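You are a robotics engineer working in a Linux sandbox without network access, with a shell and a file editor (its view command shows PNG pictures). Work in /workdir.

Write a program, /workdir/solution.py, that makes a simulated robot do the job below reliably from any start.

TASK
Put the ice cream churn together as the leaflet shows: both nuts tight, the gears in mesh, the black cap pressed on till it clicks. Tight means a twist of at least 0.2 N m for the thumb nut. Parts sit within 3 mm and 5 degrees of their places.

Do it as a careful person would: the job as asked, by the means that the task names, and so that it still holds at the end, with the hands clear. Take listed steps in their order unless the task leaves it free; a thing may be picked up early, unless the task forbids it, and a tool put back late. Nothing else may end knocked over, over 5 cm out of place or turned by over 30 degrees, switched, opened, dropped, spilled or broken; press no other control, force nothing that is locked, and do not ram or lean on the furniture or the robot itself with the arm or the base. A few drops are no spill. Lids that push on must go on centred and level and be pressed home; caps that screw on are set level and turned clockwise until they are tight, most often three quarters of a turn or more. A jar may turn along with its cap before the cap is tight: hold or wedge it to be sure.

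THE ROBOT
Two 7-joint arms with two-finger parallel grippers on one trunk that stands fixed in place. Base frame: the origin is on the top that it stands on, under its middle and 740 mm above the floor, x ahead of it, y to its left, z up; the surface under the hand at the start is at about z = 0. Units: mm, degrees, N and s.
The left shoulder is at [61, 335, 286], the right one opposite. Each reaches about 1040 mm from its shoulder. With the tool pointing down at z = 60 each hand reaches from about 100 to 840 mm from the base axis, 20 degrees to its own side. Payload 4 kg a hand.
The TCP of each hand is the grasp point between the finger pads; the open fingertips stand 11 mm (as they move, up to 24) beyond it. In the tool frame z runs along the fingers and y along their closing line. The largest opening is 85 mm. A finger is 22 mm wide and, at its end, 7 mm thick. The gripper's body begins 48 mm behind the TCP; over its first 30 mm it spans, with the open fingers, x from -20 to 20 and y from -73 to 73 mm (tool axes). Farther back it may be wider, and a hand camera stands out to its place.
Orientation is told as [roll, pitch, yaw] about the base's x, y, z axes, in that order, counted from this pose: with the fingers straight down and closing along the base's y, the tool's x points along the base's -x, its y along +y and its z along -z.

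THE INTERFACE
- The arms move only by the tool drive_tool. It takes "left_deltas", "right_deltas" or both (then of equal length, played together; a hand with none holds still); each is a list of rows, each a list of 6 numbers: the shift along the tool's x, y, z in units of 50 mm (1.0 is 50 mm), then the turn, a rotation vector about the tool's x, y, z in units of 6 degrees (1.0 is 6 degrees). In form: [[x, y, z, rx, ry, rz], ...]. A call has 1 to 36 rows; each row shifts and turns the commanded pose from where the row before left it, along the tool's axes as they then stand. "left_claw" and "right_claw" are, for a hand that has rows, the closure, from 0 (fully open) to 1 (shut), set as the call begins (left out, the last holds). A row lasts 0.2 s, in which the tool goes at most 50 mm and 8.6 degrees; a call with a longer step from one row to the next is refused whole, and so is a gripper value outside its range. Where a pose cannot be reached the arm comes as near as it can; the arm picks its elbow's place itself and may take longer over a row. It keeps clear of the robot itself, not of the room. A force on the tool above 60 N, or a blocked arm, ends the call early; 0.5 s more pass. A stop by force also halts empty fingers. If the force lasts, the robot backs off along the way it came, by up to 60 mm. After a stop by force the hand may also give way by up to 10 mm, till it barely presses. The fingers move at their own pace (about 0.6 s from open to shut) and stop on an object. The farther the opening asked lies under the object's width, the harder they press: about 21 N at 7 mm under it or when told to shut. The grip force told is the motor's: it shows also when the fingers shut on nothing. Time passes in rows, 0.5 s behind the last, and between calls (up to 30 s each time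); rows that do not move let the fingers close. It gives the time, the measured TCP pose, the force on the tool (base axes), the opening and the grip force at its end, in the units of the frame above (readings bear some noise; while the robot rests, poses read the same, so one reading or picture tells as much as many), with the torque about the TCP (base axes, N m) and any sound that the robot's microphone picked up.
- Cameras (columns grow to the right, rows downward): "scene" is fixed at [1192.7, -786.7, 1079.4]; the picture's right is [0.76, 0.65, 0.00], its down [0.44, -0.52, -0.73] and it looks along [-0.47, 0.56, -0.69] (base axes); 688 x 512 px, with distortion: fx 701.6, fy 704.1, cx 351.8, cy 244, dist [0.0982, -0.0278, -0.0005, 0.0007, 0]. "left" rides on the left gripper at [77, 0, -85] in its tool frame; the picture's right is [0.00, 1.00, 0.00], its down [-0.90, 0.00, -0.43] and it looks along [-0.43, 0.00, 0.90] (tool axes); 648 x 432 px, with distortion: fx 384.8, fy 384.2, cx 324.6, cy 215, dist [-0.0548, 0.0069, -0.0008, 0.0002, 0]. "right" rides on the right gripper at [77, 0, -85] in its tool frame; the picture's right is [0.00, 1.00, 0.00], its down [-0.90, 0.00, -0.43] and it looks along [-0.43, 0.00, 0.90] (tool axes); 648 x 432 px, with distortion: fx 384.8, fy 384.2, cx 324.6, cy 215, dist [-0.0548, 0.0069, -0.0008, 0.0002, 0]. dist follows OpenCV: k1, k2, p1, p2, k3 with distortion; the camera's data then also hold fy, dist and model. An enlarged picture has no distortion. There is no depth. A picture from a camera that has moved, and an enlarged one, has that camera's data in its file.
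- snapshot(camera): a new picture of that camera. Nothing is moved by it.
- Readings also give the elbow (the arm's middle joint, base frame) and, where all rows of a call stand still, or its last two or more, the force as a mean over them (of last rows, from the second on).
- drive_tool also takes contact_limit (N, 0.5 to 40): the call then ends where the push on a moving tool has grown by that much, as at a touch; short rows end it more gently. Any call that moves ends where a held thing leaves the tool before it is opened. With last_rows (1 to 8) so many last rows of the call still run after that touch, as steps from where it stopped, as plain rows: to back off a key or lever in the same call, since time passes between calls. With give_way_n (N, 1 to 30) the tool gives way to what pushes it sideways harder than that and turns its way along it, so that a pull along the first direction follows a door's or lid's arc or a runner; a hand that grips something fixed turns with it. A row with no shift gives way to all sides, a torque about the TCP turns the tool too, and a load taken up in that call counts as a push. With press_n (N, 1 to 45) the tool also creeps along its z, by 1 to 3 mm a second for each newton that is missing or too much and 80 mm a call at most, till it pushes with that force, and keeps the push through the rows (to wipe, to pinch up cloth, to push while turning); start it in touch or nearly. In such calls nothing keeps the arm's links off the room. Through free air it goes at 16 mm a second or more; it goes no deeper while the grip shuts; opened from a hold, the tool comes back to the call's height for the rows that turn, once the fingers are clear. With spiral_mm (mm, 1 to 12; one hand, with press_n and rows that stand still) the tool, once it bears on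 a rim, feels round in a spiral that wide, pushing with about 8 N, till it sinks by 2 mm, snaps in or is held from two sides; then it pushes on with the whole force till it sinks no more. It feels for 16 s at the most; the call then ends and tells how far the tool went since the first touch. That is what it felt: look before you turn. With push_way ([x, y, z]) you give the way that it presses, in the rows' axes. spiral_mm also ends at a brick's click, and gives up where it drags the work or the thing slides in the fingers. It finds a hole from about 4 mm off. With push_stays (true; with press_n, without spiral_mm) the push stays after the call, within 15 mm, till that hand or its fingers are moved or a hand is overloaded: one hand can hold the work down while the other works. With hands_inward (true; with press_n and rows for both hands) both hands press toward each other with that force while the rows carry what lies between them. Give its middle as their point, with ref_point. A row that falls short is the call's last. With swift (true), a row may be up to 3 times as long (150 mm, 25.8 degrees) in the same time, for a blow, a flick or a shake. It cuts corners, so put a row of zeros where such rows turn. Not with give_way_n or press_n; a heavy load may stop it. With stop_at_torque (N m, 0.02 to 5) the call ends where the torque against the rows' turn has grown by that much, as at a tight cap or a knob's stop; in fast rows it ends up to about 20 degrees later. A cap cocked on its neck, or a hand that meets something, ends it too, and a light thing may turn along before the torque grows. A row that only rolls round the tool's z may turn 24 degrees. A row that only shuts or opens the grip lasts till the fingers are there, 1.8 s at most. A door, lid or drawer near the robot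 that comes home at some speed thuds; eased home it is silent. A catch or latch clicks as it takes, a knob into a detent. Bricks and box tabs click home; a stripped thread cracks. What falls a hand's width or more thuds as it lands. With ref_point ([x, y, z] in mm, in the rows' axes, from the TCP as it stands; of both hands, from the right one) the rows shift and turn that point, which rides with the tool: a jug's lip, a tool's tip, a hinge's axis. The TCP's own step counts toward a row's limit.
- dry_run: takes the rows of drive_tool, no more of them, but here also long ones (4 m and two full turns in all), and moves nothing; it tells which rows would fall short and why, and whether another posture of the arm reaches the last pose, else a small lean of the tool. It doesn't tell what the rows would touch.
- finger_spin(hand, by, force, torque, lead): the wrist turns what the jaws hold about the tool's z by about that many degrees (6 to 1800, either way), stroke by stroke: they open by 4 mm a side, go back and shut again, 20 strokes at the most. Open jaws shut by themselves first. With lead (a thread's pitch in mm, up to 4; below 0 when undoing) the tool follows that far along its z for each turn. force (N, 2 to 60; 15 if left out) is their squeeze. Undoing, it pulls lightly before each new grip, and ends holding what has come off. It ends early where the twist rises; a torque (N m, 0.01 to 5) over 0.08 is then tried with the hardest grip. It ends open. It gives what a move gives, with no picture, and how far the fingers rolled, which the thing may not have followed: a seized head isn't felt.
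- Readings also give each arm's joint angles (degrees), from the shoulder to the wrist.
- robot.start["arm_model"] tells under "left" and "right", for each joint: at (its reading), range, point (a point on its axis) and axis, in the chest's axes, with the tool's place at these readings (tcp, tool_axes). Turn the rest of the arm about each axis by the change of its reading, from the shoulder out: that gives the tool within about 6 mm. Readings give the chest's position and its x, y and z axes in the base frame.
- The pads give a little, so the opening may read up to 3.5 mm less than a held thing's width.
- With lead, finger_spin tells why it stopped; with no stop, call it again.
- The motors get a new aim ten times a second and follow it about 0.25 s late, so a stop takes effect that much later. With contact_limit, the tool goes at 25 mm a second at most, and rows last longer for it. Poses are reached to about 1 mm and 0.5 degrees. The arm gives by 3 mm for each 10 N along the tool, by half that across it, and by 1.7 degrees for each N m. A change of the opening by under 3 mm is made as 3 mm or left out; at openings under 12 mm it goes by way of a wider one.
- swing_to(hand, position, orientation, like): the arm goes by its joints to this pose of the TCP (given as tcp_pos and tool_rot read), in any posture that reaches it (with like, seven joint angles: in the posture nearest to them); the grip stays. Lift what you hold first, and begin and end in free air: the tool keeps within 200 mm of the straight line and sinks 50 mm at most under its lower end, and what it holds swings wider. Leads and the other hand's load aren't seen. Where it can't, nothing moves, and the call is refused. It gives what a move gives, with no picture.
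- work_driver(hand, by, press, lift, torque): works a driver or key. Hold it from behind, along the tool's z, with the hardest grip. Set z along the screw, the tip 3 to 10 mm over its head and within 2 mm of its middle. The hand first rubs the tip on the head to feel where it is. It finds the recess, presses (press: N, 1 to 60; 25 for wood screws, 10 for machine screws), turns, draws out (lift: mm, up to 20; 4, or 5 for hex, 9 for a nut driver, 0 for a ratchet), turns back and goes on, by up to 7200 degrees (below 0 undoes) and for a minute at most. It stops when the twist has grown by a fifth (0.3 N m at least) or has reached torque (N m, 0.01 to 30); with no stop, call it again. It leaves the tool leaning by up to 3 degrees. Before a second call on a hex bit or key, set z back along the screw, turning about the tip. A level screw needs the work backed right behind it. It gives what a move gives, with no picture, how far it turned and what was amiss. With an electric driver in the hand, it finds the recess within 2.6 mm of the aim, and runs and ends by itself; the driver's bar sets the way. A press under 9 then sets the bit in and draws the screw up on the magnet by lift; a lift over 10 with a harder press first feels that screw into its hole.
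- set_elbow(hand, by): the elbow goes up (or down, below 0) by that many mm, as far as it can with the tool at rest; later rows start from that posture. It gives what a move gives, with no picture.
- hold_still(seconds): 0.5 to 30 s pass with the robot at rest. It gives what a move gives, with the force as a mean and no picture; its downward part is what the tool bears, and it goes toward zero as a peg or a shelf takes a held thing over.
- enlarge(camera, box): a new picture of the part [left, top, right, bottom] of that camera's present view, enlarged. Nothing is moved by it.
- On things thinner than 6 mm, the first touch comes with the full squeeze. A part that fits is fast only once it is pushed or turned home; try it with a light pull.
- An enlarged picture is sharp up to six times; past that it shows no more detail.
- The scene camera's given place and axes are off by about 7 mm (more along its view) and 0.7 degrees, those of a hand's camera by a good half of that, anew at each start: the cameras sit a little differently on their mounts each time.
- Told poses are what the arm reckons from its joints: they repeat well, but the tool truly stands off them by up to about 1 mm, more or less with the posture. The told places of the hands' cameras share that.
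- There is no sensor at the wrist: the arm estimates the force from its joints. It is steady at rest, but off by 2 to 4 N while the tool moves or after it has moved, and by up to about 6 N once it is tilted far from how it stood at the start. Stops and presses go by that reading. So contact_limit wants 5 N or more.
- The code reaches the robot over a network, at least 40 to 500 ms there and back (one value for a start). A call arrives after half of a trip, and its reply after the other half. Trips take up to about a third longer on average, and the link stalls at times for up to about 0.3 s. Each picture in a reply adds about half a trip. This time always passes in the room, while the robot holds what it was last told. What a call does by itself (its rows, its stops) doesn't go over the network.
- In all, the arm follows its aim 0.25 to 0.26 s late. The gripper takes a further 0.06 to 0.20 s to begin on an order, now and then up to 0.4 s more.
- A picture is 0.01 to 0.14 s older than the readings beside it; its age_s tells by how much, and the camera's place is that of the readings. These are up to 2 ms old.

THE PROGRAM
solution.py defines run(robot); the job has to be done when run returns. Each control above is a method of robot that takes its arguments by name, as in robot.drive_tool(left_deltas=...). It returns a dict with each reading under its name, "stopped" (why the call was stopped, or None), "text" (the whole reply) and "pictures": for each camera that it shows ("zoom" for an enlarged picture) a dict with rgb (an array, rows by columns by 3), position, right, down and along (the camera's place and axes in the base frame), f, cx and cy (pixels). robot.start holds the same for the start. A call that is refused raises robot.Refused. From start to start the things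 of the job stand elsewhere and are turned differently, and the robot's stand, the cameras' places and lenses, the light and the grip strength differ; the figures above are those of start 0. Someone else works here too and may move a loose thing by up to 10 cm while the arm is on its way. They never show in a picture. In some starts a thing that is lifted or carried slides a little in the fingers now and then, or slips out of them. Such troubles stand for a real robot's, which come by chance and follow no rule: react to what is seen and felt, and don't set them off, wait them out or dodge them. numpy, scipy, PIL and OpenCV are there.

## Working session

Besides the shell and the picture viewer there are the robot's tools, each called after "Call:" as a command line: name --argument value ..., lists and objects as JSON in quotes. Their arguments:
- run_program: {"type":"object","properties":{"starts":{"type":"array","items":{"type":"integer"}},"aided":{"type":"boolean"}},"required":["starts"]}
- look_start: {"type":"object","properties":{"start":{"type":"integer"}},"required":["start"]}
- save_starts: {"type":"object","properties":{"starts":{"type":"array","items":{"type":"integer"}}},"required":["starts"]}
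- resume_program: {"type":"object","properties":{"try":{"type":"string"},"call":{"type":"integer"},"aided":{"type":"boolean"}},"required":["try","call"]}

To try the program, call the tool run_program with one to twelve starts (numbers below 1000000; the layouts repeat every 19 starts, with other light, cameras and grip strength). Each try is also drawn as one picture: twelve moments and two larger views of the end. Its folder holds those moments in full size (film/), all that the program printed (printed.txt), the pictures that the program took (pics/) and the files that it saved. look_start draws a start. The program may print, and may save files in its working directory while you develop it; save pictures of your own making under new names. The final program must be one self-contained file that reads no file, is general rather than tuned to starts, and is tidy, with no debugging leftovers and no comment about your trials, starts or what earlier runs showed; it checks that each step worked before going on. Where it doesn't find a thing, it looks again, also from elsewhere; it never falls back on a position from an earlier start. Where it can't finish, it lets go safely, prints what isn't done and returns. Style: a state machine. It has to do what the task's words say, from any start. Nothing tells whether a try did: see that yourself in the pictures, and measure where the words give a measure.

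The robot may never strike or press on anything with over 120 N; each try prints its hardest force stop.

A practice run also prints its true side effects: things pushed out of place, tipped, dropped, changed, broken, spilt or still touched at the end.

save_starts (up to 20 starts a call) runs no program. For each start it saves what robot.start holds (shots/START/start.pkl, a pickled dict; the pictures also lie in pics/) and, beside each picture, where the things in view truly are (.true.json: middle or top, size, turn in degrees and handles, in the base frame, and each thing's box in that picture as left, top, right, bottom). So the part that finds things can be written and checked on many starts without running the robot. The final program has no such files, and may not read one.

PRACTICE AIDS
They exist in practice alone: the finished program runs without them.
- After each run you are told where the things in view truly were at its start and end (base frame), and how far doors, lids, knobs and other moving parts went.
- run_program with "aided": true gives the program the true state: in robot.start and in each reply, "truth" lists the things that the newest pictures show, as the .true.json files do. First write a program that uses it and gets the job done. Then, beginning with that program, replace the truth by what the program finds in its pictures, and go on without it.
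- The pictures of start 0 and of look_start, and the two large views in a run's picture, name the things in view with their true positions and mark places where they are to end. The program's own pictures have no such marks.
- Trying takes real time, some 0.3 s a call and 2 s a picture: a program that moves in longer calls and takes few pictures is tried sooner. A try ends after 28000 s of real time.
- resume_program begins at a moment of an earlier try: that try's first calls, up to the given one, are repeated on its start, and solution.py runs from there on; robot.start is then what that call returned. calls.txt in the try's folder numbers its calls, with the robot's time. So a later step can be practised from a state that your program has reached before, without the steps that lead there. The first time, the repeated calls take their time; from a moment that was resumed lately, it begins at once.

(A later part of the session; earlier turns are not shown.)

View /tmp/m6.png

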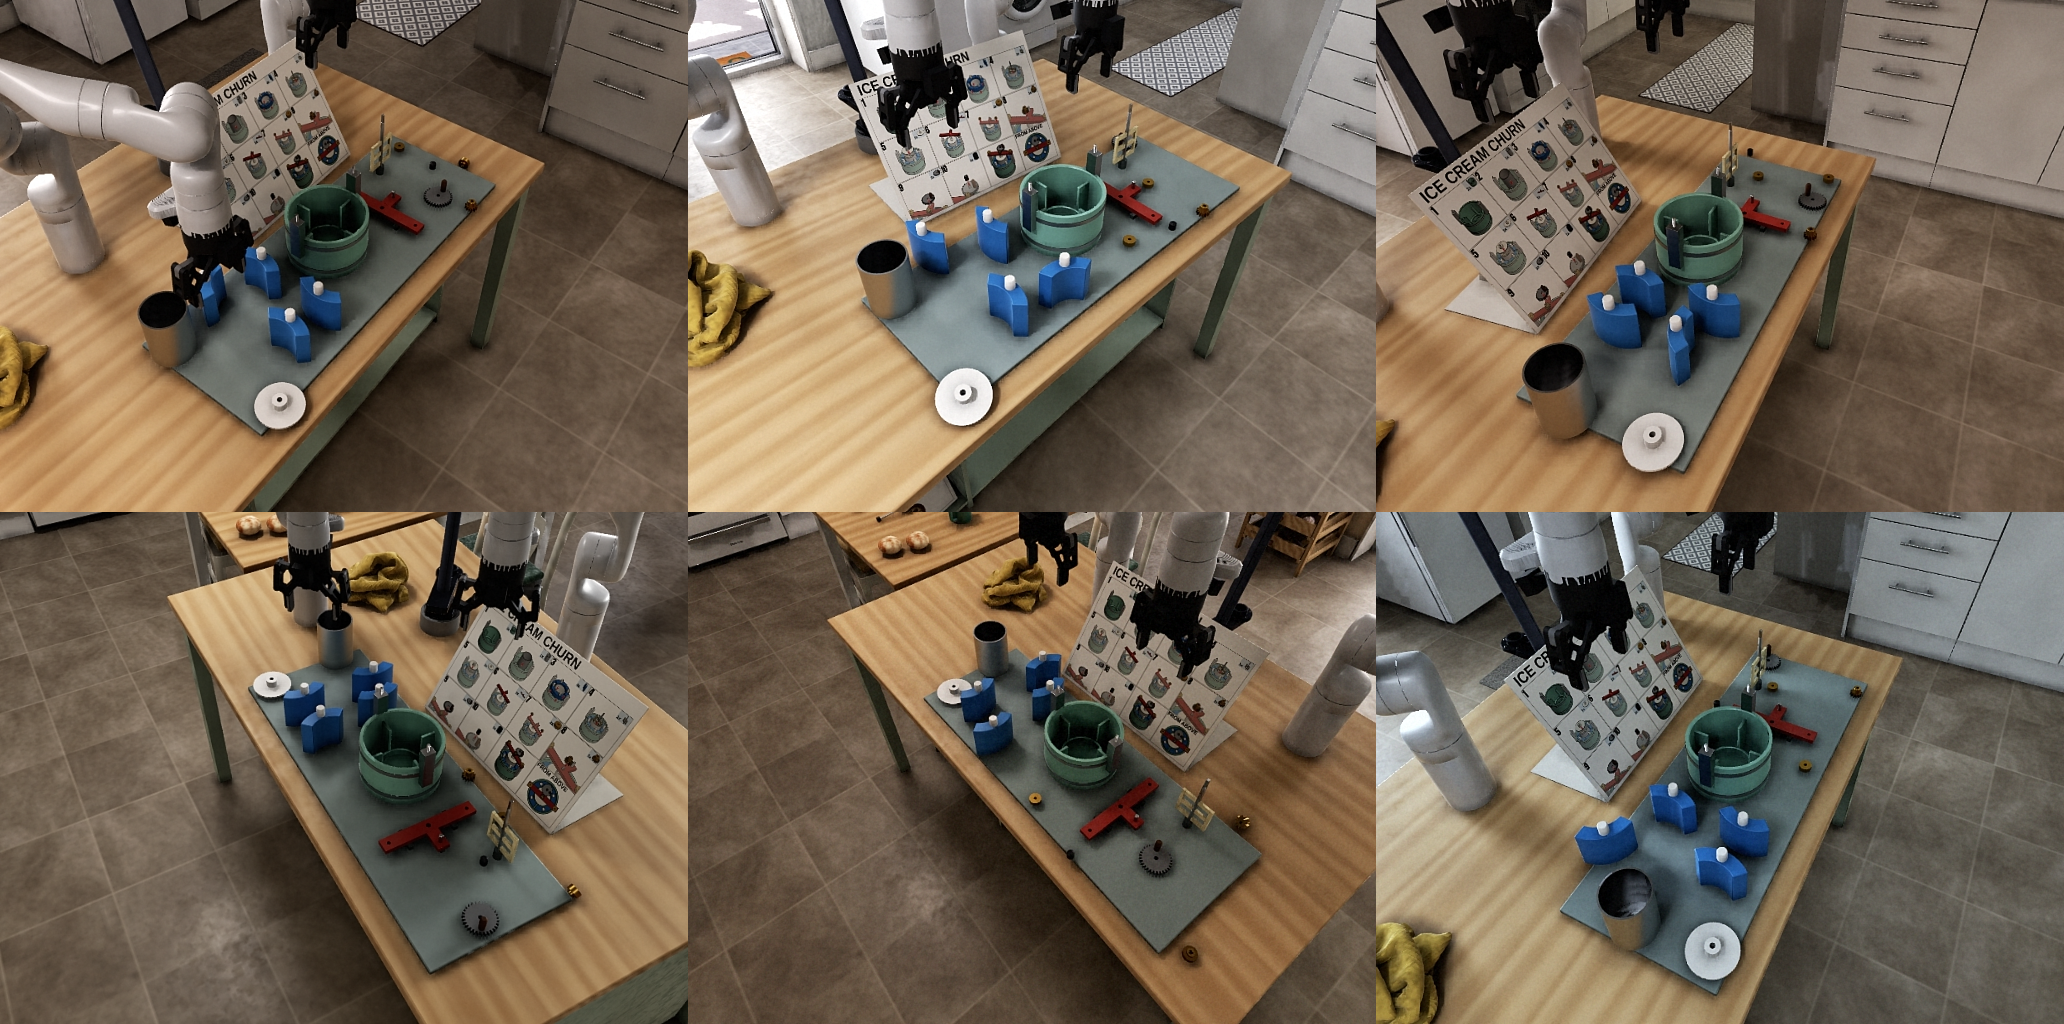

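View /tmp/m12.png

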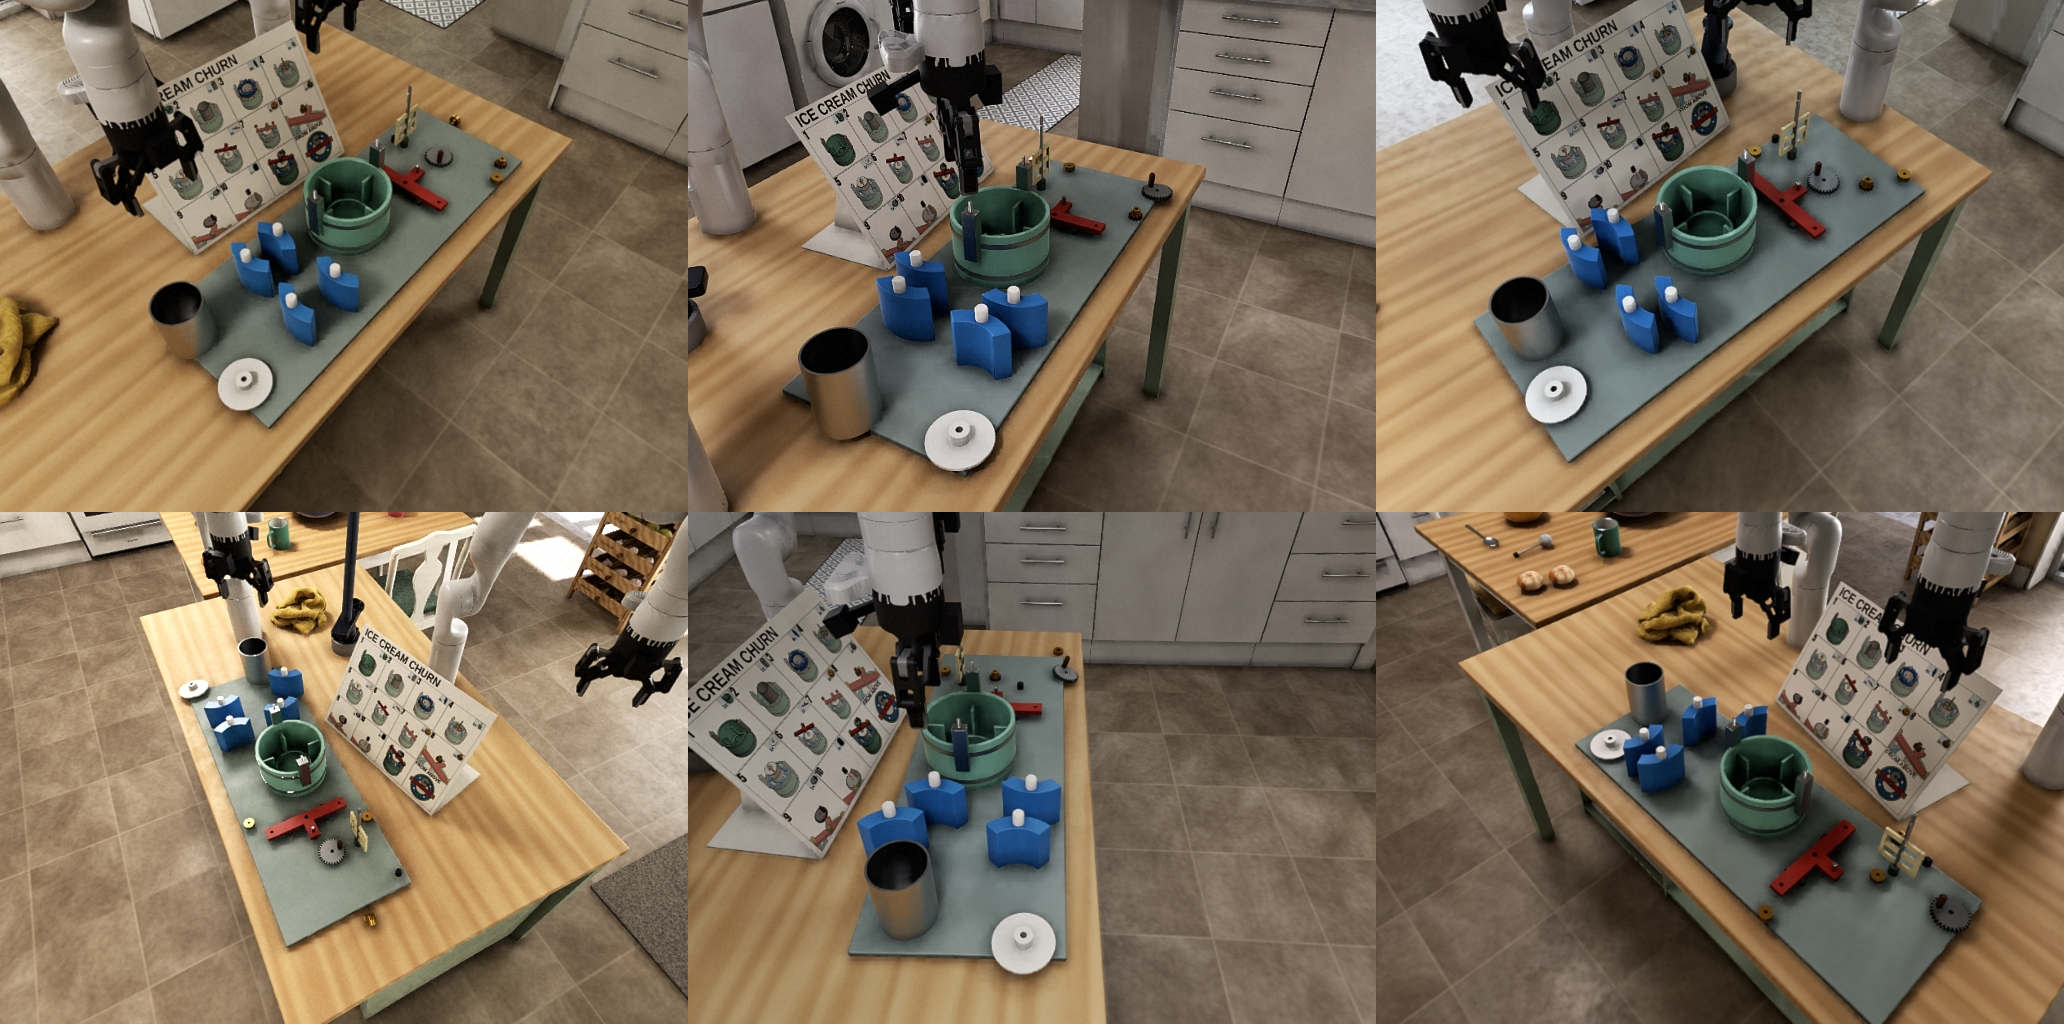

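```bash
cd /workdir; cat > solution.py <<'EOF'
import numpy as np, cv2, time
def save(n,p): cv2.imwrite(n+'.png', p['rgb'][:,:,::-1])
def run(robot):
    print([m for m in dir(robot) if not m.startswith('_')])
    t=time.time()
    r=robot.drive_tool(right_deltas=[[0,0,-0.8,0,0,0]]*4, left_deltas=[[0,0,-0.8,0,0,0]]*4)
    print(time.time()-t, r['text'], list(r.keys()), list(r['pictures'].keys()))
    for i,box in enumerate([[140,40,380,250],[150,75,260,165],[250,55,360,145],[165,140,275,215],[260,110,370,200],[185,175,295,250]]):
        t=time.time()
        r=robot.enlarge(camera='scene',box=box)
        p=r['pictures']['zoom']
        print(time.time()-t, r['text'], {k:v for k,v in p.items() if k!='rgb'}, p['rgb'].shape, list(r.keys()))
        save(f'z{i}',p)
EOF
```

```text
(no output)
```

Call:
run_program --starts '[4]'

```text
start 4: the program ran to its end; ended at 5 s after 7 calls; force stops 0; side effects: none; picture: runs/002_start4/film.png
truly, at the start (base frame, mm): steel canister middle [499.0, -451.0, 69.0], turned -73.0 degrees; freezer block middle [655.0, -205.0, 64.0], turned -90.0 degrees; freezer block middle [655.0, -293.0, 64.0], turned 90.0 degrees; freezer block middle [515.0, -215.0, 64.0], turned 90.0 degrees; freezer block middle [442.0, -314.0, 64.0], turned 101.0 degrees; churn paddle middle [495.0, 210.0, 94.0], turned 90.0 degrees; white canister lid middle [659.0, -450.0, 25.0], turned -41.0 degrees; red bridge middle [580.0, 121.0, 36.0], turned 0.0 degrees; small gear middle [664.0, 314.0, 22.0], turned -41.0 degrees; crank gear middle [710.0, -21.0, 31.0], turned 40.0 degrees; thumb nut middle [762.0, 217.0, 8.0], turned -112.0 degrees; thumb nut middle [725.0, 119.0, 19.0], turned 157.0 degrees; pin cap middle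 [456.0, 331.0, 20.0], turned -139.0 degrees; churn pail middle [550.0, -55.0, 95.0], turned 90.0 degrees; ice cream churn leaflet middle [257.0, -40.0, 133.0], turned 80.0 degrees; ice cream churn board middle [580.0, -55.0, 17.0], turned 90.0 degrees
truly, at the end (base frame, mm): steel canister middle [499.0, -451.0, 69.0], turned -73.0 degrees; freezer block middle [655.0, -205.0, 64.0], turned -90.0 degrees; freezer block middle [655.0, -293.0, 64.0], turned 90.0 degrees; freezer block middle [515.0, -215.0, 64.0], turned 90.0 degrees; freezer block middle [442.0, -314.0, 64.0], turned 101.0 degrees; churn paddle middle [495.0, 210.0, 94.0], turned 90.0 degrees; white canister lid middle [659.0, -450.0, 25.0], turned -41.0 degrees; red bridge middle [580.0, 121.0, 36.0], turned 0.0 degrees; small gear middle [664.0, 314.0, 22.0], turned -41.0 degrees; crank gear middle [710.0, -21.0, 31.0], turned 40.0 degrees; thumb nut middle [762.0, 217.0, 8.0], turned -112.0 degrees; thumb nut middle [725.0, 119.0, 19.0], turned 157.0 degrees; pin cap middle [456.0, 331.0, 20.0], turned -139.0 degrees
left joints allow a turn about the tool's z of", "right joints allow a turn about the tool's z of", 'chest position', 'chest axes', 'pictures'] []
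2.238849639892578 2.46 times; it has an f, cx and cy of its own {'position': array([1114.8, -737.2,  690.9]), 'right': array([0.7574, 0.653 , 0.    ]), 'down': array([ 0.3878, -0.4497, -0.8046]), 'along': array([-0.5254,  0.6094, -0.5938]), 'f': 1442.9, 'cx': 567.1, 'cy': 494.7, 'age_s': 0.09} (510, 688, 3) ['stopped', 'text', '2.46 times; it has an f, cx and cy of its own', 'pictures']
2.234013795852661 5.73 times; it has an f, cx and cy of its own {'position': array([1114.8, -737.2,  690.9]), 'right': array([0.7574, 0.653 , 0.    ]), 'down': array([ 0.3878, -0.4497, -0.8046]), 'along': array([-0.5254,  0.6094, -0.5938]), 'f': 3354.8, 'cx': 1175.4, 'cy': 954.7, 'age_s': 0.095} (510, 688, 3) ['stopped', 'text', '5.73 times; it has an f, cx and cy of its own', 'pictures']
2.2079145908355713 5.77 times; it has an f, cx and cy of its own {'position': array([1114.8, -737.2,  690.9]), 'right': array([0.7574, 0.653 , 0.    ]), 'down': array([ 0.3878, -0.4497, -0.8046]), 'along': array([-0.5254,  0.6094, -0.5938]), 'f': 3379.8, 'cx': 612.5, 'cy': 1075.5, 'age_s': 0.091} (510, 688, 3) ['stopped', 'text', '5.77 times; it has an f, cx and cy of its own', 'pictures']
2.2151083946228027 6.33 times; it has an f, cx and cy of its own {'position': array([1114.8, -737.2,  690.9]), 'right': array([0.7574, 0.653 , 0.    ]), 'down': array([ 0.3878, -0.4497, -0.8046]), 'along': array([-0.5254,  0.6094, -0.5938]), 'f': 3710.3, 'cx': 1172.4, 'cy': 671.8, 'age_s': 0.107} (510, 688, 3) ['stopped', 'text', '6.33 times; it has an f, cx and cy of its own', 'pictures']
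2.1842434406280518 5.72 times; it has an f, cx and cy of its own {'position': array([1114.8, -737.2,  690.9]), 'right': array([0.7574, 0.653 , 0.    ]), 'down': array([ 0.3878, -0.4497, -0.8046]), 'along': array([-0.5254,  0.6094, -0.5938]), 'f': 3351.8, 'cx': 553.8, 'cy': 759.6, 'age_s': 0.082} (510, 688, 3) ['stopped', 'text', '5.72 times; it has an f, cx and cy of its own', 'pictures']
2.2629787921905518 6.31 times; it has an f, cx and cy of its own {'position': array([1114.8, -737.2,  690.9]), 'right': array([0.7574, 0.653 , 0.    ]), 'down': array([ 0.3878, -0.4497, -0.8046]), 'along': array([-0.5254,  0.6094, -0.5938]), 'f': 3699.0, 'cx': 1045.9, 'cy': 452.4, 'age_s': 0.111} (510, 688, 3) ['stopped', 'text', '6.31 times; it has an f, cx and cy of its own', 'pictures']
```

```bash
cd /workdir; ls -R runs/002_start4; head -c 3000 runs/002_start4/printed.txt; cat runs/002_start4/calls.txt; python3 -c "
import cv2,numpy as np
s=[cv2.imread(f'runs/002_start4/z{i}.png') for i in range(6)]
cv2.imwrite('/tmp/a.png',np.vstack([np.hstack(s[:3]),np.hstack(s[3:])]))"
```

```text
runs/002_start4:
calls.txt
film
film.png
pics
printed.txt
solution.py
z0.png
z1.png
z2.png
z3.png
z4.png
z5.png

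runs/002_start4/film:
00_0s.png
01_0s.png
02_0s.png
03_0s.png
04_0s.png
05_0s.png
06_5s.png
07_5s.png
08_5s.png
09_5s.png
10_5s.png
11_5s.png

runs/002_start4/pics:
000_left.json
000_left.png
000_right.json
000_right.png
000_scene.json
000_scene.png
002_zoom.json
002_zoom.png
003_zoom.json
003_zoom.png
004_zoom.json
004_zoom.png
005_zoom.json
005_zoom.png
006_zoom.json
006_zoom.png
007_zoom.json
007_zoom.png
['Refused', 'start']
3.9435720443725586 time_s: 2.0
left_tcp_pos: [452.4, 76.9, 502.0]
left_tool_rot: [-0.5, -0.6, 0.1]
left_wrist_force: [0.0, -1.1, -0.9]
left_wrist_torque: [0.36, -0.03, 0.06]
left_width: 85.2
left_grasp_force: 0.1
left_joint angles: [30.2, 26.4, -5.9, 35.6, 2.8, 117.3, 145.7]
left_elbow: [223.8, 241.1, 662.9]
left hand out of reach, approached as far as the arm can: row 4 (row 4: joint 6 at its end (1 is at the shoulder); short by 25.0 mm and 1.0 degrees)
right_tcp_pos: [494.2, -403.2, 495.5]
right_tool_rot: [-0.1, -0.1, 0.0]
right_wrist_force: [-2.0, -0.7, -1.9]
right_wrist_torque: [0.09, -0.28, -0.29]
right_width: 85.2
right_grasp_force: 0.1
right_joint angles: [17.6, 25.7, 59.4, 46.4, -24.9, 117.4, -153.0]
right_elbow: [241.1, -281.0, 662.0]
left joints allow a turn about the tool's z of: [30.0, -330.0]
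right joints allow a turn about the tool's z of: [20.0, -350.0]
chest position: [-0.1, 0.1, 285.7]
chest axes: [[1.0, 0.0, 0.0], [0.0, 1.0, 0.0], [0.0, 0.0, 1.0]] ['stopped', 'text', 'time_s', 'left_tcp_pos', 'left_tool_rot', 'left_wrist_force', 'left_wrist_torque', 'left_width', 'left_grasp_force', 'left_joint angles', 'left_elbow', 'left hand out of reach, approached as far as the arm can', 'right_tcp_pos', 'right_tool_rot', 'right_wrist_force', 'right_wrist_torque', 'right_width', 'right_grasp_force', 'right_joint angles', 'right_elbow', "left joints allow a turn about the tool's z of", "right joints allow a turn about the tool's z of", 'chest position', 'chest axes', 'pictures'] []
2.238849639892578 2.46 times; it has an f, cx and cy of its own {'position': array([1114.8, -737.2,  690.9]), 'right': array([0.7574, 0.653 , 0.    ]), 'down': array([ 0.3878, -0.4497, -0.8046]), 'along': array([-0.5254,  0.6094, -0.5938]), 'f': 1442.9, 'cx': 567.1, 'cy': 494.7, 'age_s': 0.09} (510, 688, 3) ['stopped', 'text', '2.46 times; it has an f, cx and cy of its own', 'pictures']
2.234013795852661 5.73 times; it has an f, cx and cy of its own {'position': array([1114.8, -737.2,  690.9]), 'right': array([0.7574, 0.653 , 0.    ]), 'down': array([ 0.3878, -0.4497, -0.8046]), 'along': array([-0.5254,  0.6094, -0.5938]), 'f': 3354.8, 'cx': 1175.4, 'cy': 954.7, 'age_s': 0.095} (510, 688, 3) ['stopped', 'text', '5.73 times; it has an f, cx and cy of its own', 'pictures']
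2.2079145908355713 5.77 times; it has an f, cx and cy of its own {'position': array([1114.8, -737.2,  690.9]), 'right': array([0.7574, 0.653 , 0.    ]), 'down': array([ 0.3878, -0.4497, -0.8046]), 'along': array([-0.5254,  0.6094, -0.5938]), 'f': 3379.8, 'cx': 612.5, 'cy': 1075.5, 'age_s': 0.091} (510, 688, 3) ['stopped', 'text', '5.77 times; it has an f, cx and cy of its own', 'pictures']
2.2151083946228027 6.33 times; it has an f, cx and cy of its own {'position': array([1114.8, -737.2,  690.9]), 'right': array([0.7574, 0.653 , 0.    ]), 'down': array([ 0.3878, -0.4497, -0.8046]), 'along': array([-0.5254,  0.6094, -0.5938]), 'f': 3710.3, 'cx': 1172.4, 'cy': 671.8, 'age_s': 01 2.0 s drive_tool
2 2.3 s enlarge
3 2.8 s enlarge
4 3.2 s enlarge
5 3.7 s enlarge
6 4.1 s enlarge
7 4.6 s enlarge
```

View /tmp/a.png

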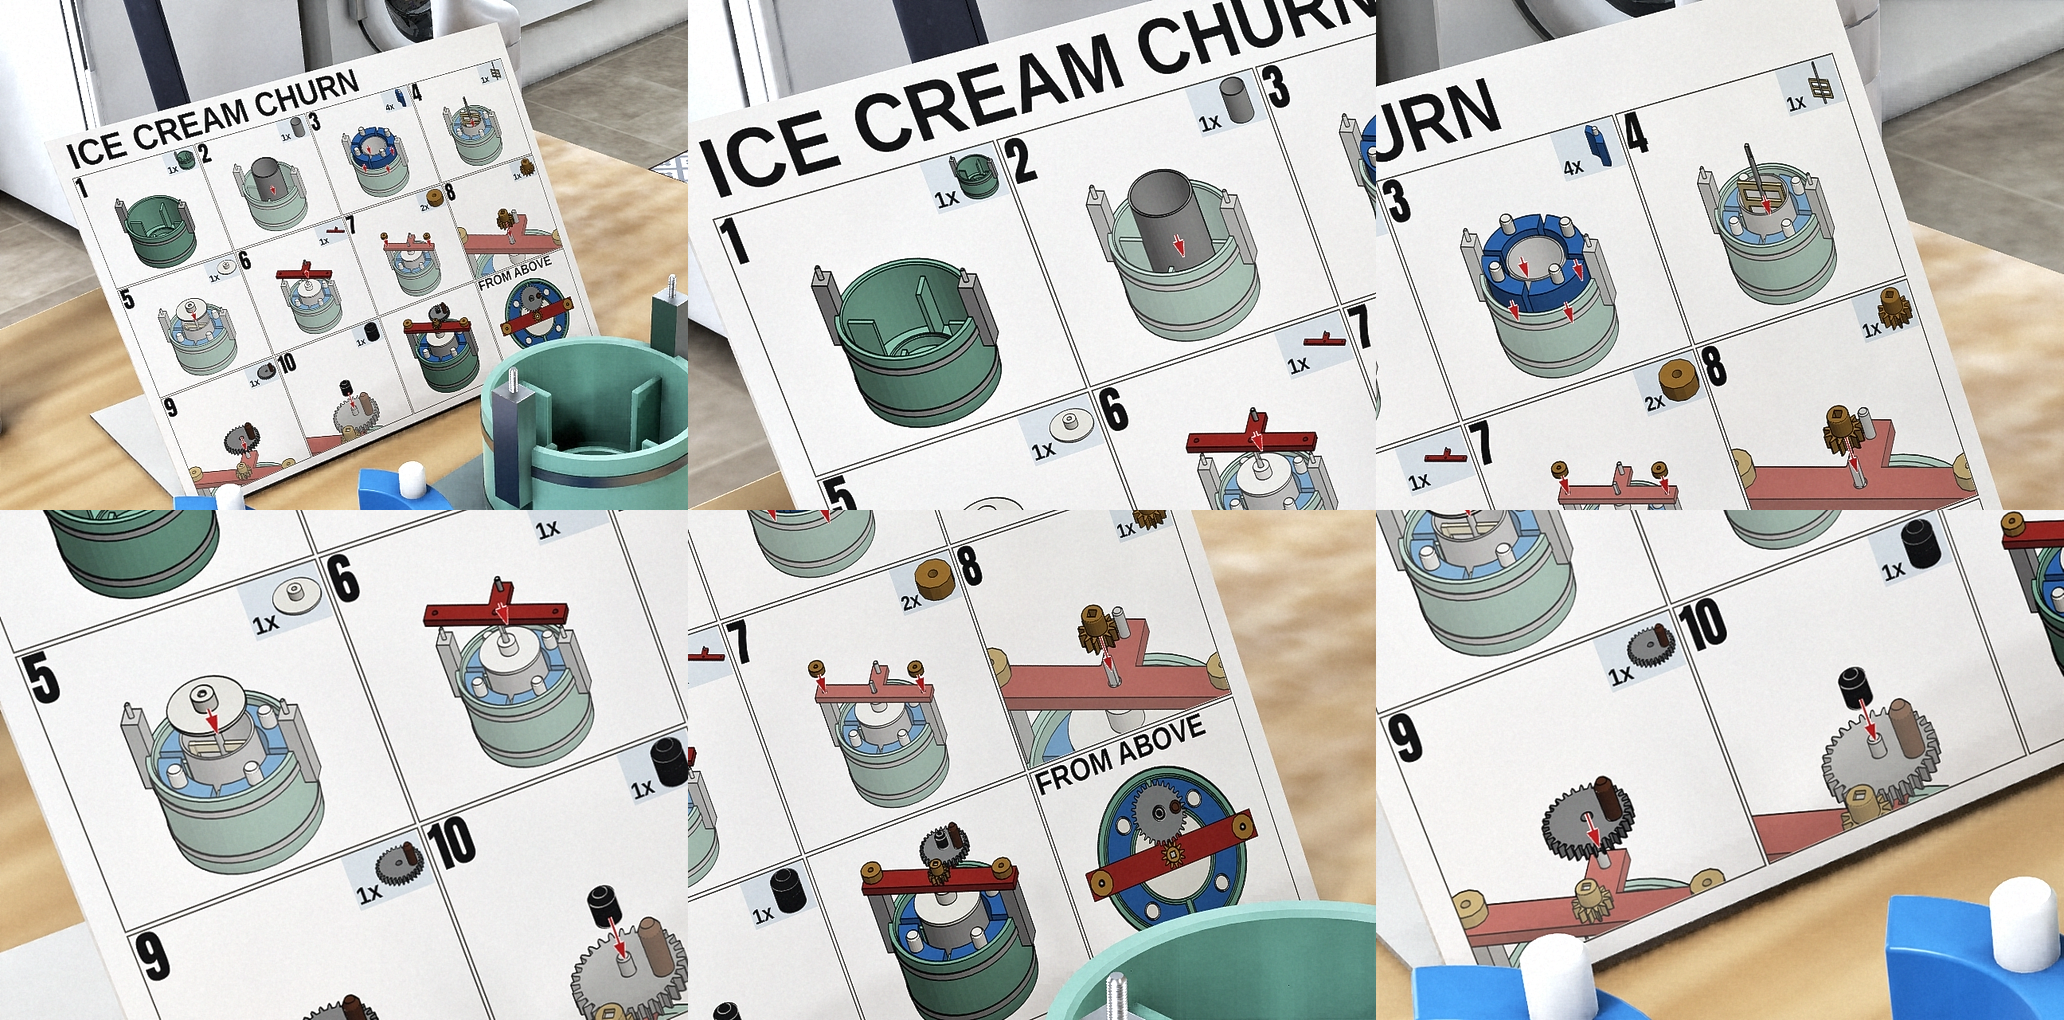

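View /workdir/runs/002_start4/film.png

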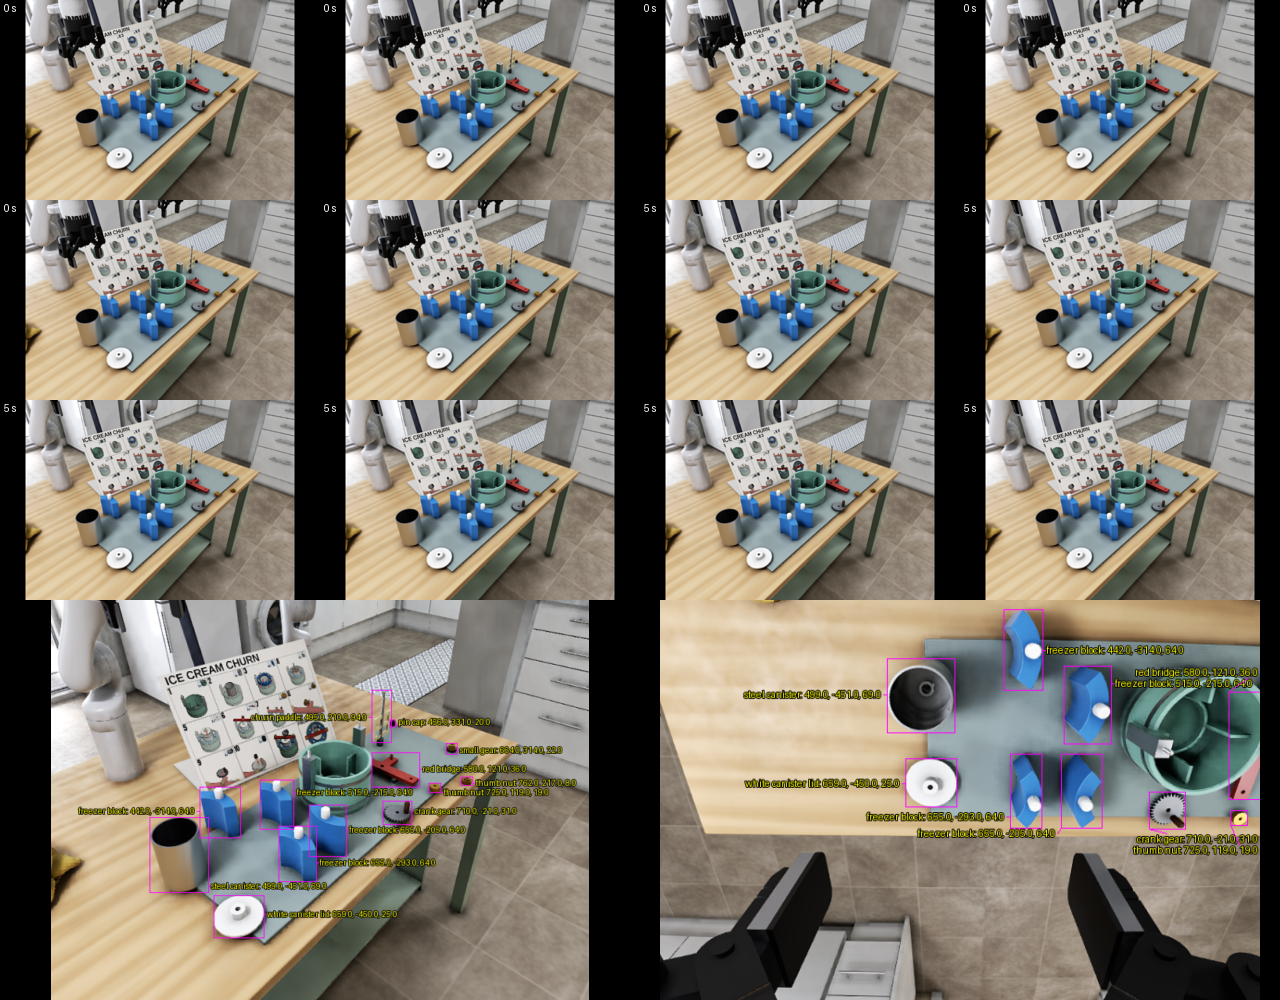

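```bash
cd /workdir; python3 -c "
import cv2,numpy as np
a=cv2.imread('runs/002_start4/z4.png')
cv2.imwrite('/tmp/a.png',cv2.resize(a,None,fx=2.5,fy=2.5,interpolation=cv2.INTER_CUBIC))"; ls runs; ls -la . pics
```

```text
002_start4
.:
total 28
drwxr-xr-x  6 agent agent 4096 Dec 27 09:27 .
drwxr-xr-x 22 root  root  4096 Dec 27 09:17 ..
drwxr-xr-x  2 agent agent 4096 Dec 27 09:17 pics
drwxr-xr-x  3 agent agent 4096 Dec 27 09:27 runs
drwxr-xr-x 21 agent agent 4096 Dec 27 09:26 shots
-rw-r--r--  1 agent agent  727 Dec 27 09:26 solution.py
drwxr-xr-x  3 agent agent 4096 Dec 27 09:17 start0

pics:
total 8
drwxr-xr-x 2 agent agent 4096 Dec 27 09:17 .
drwxr-xr-x 6 agent agent 4096 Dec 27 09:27 ..
```

View /tmp/a.png

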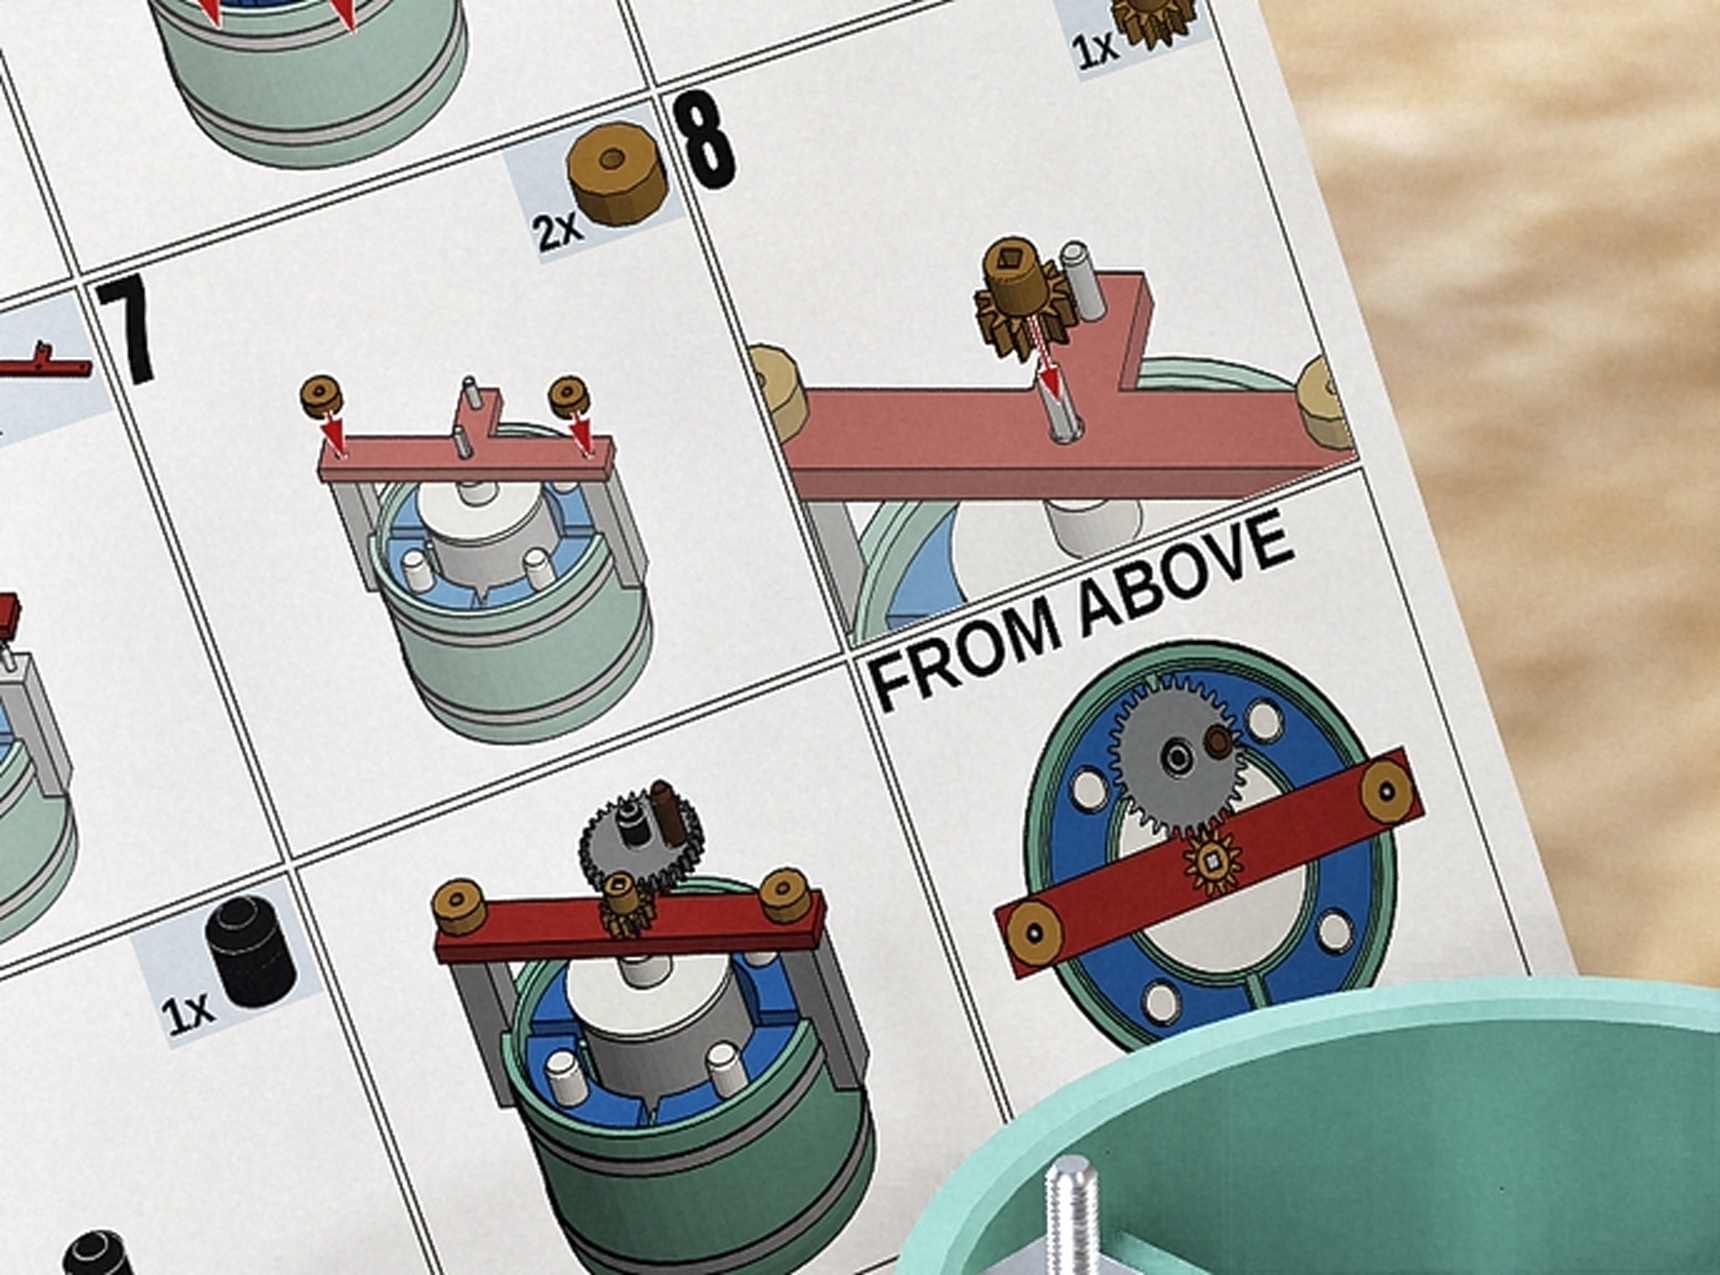

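```bash
mkdir -p /workdir/dev; cd /workdir/dev; cat > ex_lib.py <<'EOF'
import numpy as np, cv2, time, pickle
from scipy.spatial.transform import Rotation as Rot
R0=np.diag([-1.,1,-1])
def rpy2R(r): return Rot.from_euler('xyz',r,degrees=True).as_matrix()@R0
def R2rpy(R): return Rot.from_matrix(R@R0).as_euler('xyz',degrees=True)
def unit(v): v=np.asarray(v,float); return v/np.linalg.norm(v)
CAMP=np.array([77,0,-85.]); a=np.radians(25.5)
CAMR=np.array([[0,1,0],[-np.cos(a),0,-np.sin(a)],[-np.sin(a),0,np.cos(a)]]).T
class Bot:
    def __init__(s,robot):
        s.r=robot; s.last=robot.start; s.log=[]; s.truth=robot.start.get('truth')
    def pose(s,h): return np.array(s.last[h+'_tcp_pos']),rpy2R(s.last[h+'_tool_rot'])
    def upd(s,r):
        s.last={**s.last,**r}; return r
    def rows(s,p0,Ra,p1,Rb,step=45,turn=8):
        rv=Rot.from_matrix(Ra.T@Rb).as_rotvec()
        n=int(max(1,np.ceil(np.linalg.norm(p1-p0)/step),np.ceil(np.degrees(np.linalg.norm(rv))/turn)))
        out=[];R=Ra
        for i in range(n):
            out.append(list(R.T@(p1-p0)/n/50)+list(np.degrees(rv)/n/6)); R=R@Rot.from_rotvec(rv/n).as_matrix()
        return [[float(x) for x in r] for r in out]
    def move(s,h,p,R,claw=None,step=45,**kw):
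        p0,Ra=s.pose(h); rows=s.rows(p0,Ra,np.array(p,float),R,step)
        for k in range(0,len(rows),36):
            a={h+'_deltas':rows[k:k+36]}
            if claw is not None: a[h+'_claw']=claw
            t=time.time();t0=s.last['time_s']
            r=s.upd(s.r.drive_tool(**a,**kw))
            q,Q=s.pose(h)
            print(h,'move',np.round(p,1),'err',np.round(q-p,1),np.round(np.degrees(Rot.from_matrix(Q@R.T).as_rotvec()),2),'sim %.1f real %.1f'%(r['time_s']-t0,time.time()-t),r['stopped'],r[h+'_wrist_force'],r[h+'_width'],r[h+'_grasp_force'],r[h+'_joint angles'],[ (k,v) for k,v in r.items() if 'reach' in k or 'sound' in k])
        return r
    def swing(s,h,p,R,**kw):
        t=time.time();t0=s.last['time_s']
        try: r=s.upd(s.r.swing_to(hand=h,position=[float(x) for x in p],orientation=[float(x) for x in R2rpy(R)],**kw))
        except s.r.Refused as e:
            print('refused',e); return None
        q,Q=s.pose(h)
        print(h,'swing',np.round(p,1),'err',np.round(q-p,1),np.round(np.degrees(Rot.from_matrix(Q@R.T).as_rotvec()),2),'sim %.1f real %.1f'%(r['time_s']-t0,time.time()-t),r['stopped'],r[h+'_wrist_force'],r[h+'_joint angles'])
        return r
    def view_pose(s,target,az,tilt,dist):
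        az,tilt=np.radians([az,tilt])
        al=np.array([np.cos(az)*np.sin(tilt),np.sin(az)*np.sin(tilt),-np.cos(tilt)])
        ri=np.array([-np.sin(az),np.cos(az),0]); dn=np.cross(al,ri)
        R=np.array([ri,dn,al]).T@CAMR.T
        return np.array(target)-al*dist-R@CAMP,R
    def keep(s,name,cam,p):
        cv2.imwrite(name+'.png',p['rgb'][:,:,::-1])
        d={k:v for k,v in p.items() if k!='rgb'}
        if cam!='scene': d['tcp'],d['R']=s.pose(cam)
        d['cam']=cam
        pickle.dump(d,open(name+'.pkl','wb'))
    def snap(s,cam,name):
        r=s.r.snapshot(camera=cam); p=r['pictures'][cam]; s.keep(name,cam,p); return p
    def zoom(s,cam,target,size,name):
        if cam=='scene':
            p=s.r.start['pictures']['scene']; C=p['position']; M=np.array([p['right'],p['down'],p['along']]).T
        else:
            p=s.r.start['pictures'][cam]; q,Q=s.pose(cam); C=q+Q@CAMP; M=Q@CAMR
        v=M.T@(np.array(target)-C); u=p['f']*v[:2]/v[2]+[p['cx'],p['cy']]; hh=p['f']*size/v[2]/2
        H,W=p['rgb'].shape[:2]
        box=[max(0,u[0]-hh*W/H),max(0,u[1]-hh),min(W,u[0]+hh*W/H),min(H,u[1]+hh)]
        r=s.r.enlarge(camera=cam,box=[int(x) for x in box]); z=r['pictures']['zoom']; s.keep(name,cam,z); return z
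EOF
cat > ex1.py <<'EOF'
def run(robot):
    b=Bot(robot)
    print(b.truth)
    L,Rr='left','right'
    # start 4
    b.move(Rr,[480,-403,300],rpy2R([0,0,0]))
    def look(h,name,t,views,size):
        for i,(az,tilt,d) in enumerate(views):
            p,R=b.view_pose(t,az,tilt,d)
            q,Q=b.pose(h)
            b.move(h,p,R)
            b.zoom(h,t,size,f'{name}{i}')
    look(Rr,'can',[499,-451,70],[(0,2,340),(0,20,300),(60,50,300)],170)
    look(Rr,'lid',[659,-450,25],[(60,55,240),(0,5,240),(0,40,240)],100)
    look(Rr,'blk',[655,-293,64],[(0,3,330),(40,40,300),(90,45,300)],140)
    b.move(Rr,[480,-403,300],rpy2R([0,0,0]))
    look(L,'pail',[550,-55,100],[(0,3,340),(0,25,340)],220)
    b.zoom(L,[550,30,170],60,'stud0')
    b.zoom(L,[550,-55,20],120,'floor0')
    look(L,'crank',[710,-21,20],[(0,3,300),(0,25,300)],80)
    look(L,'bridge',[580,121,36],[(0,3,300),(0,30,300)],220)
    b.zoom(L,[580,121,36],80,'bridgez')
    look(L,'nut',[725,119,19],[(0,3,230),(0,45,200)],40)
    look(L,'nutb',[762,217,8],[(0,10,230),(0,45,200)],40)
    look(L,'gear',[664,314,22],[(0,3,230),(0,45,200)],40)
    look(L,'cap',[456,331,20],[(0,3,230),(0,45,200)],40)
    b.move(L,[456,331,300],rpy2R([0,0,0]))
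    look(L,'pad',[495,210,120],[(0,3,300),(0,40,300)],180)
    b.zoom(L,[495,210,165],50,'padtop')
    b.zoom(L,[495,210,30],60,'padfoot')
EOF
cat ex_lib.py ex1.py > ../solution.py
```

```text
(no output)
```

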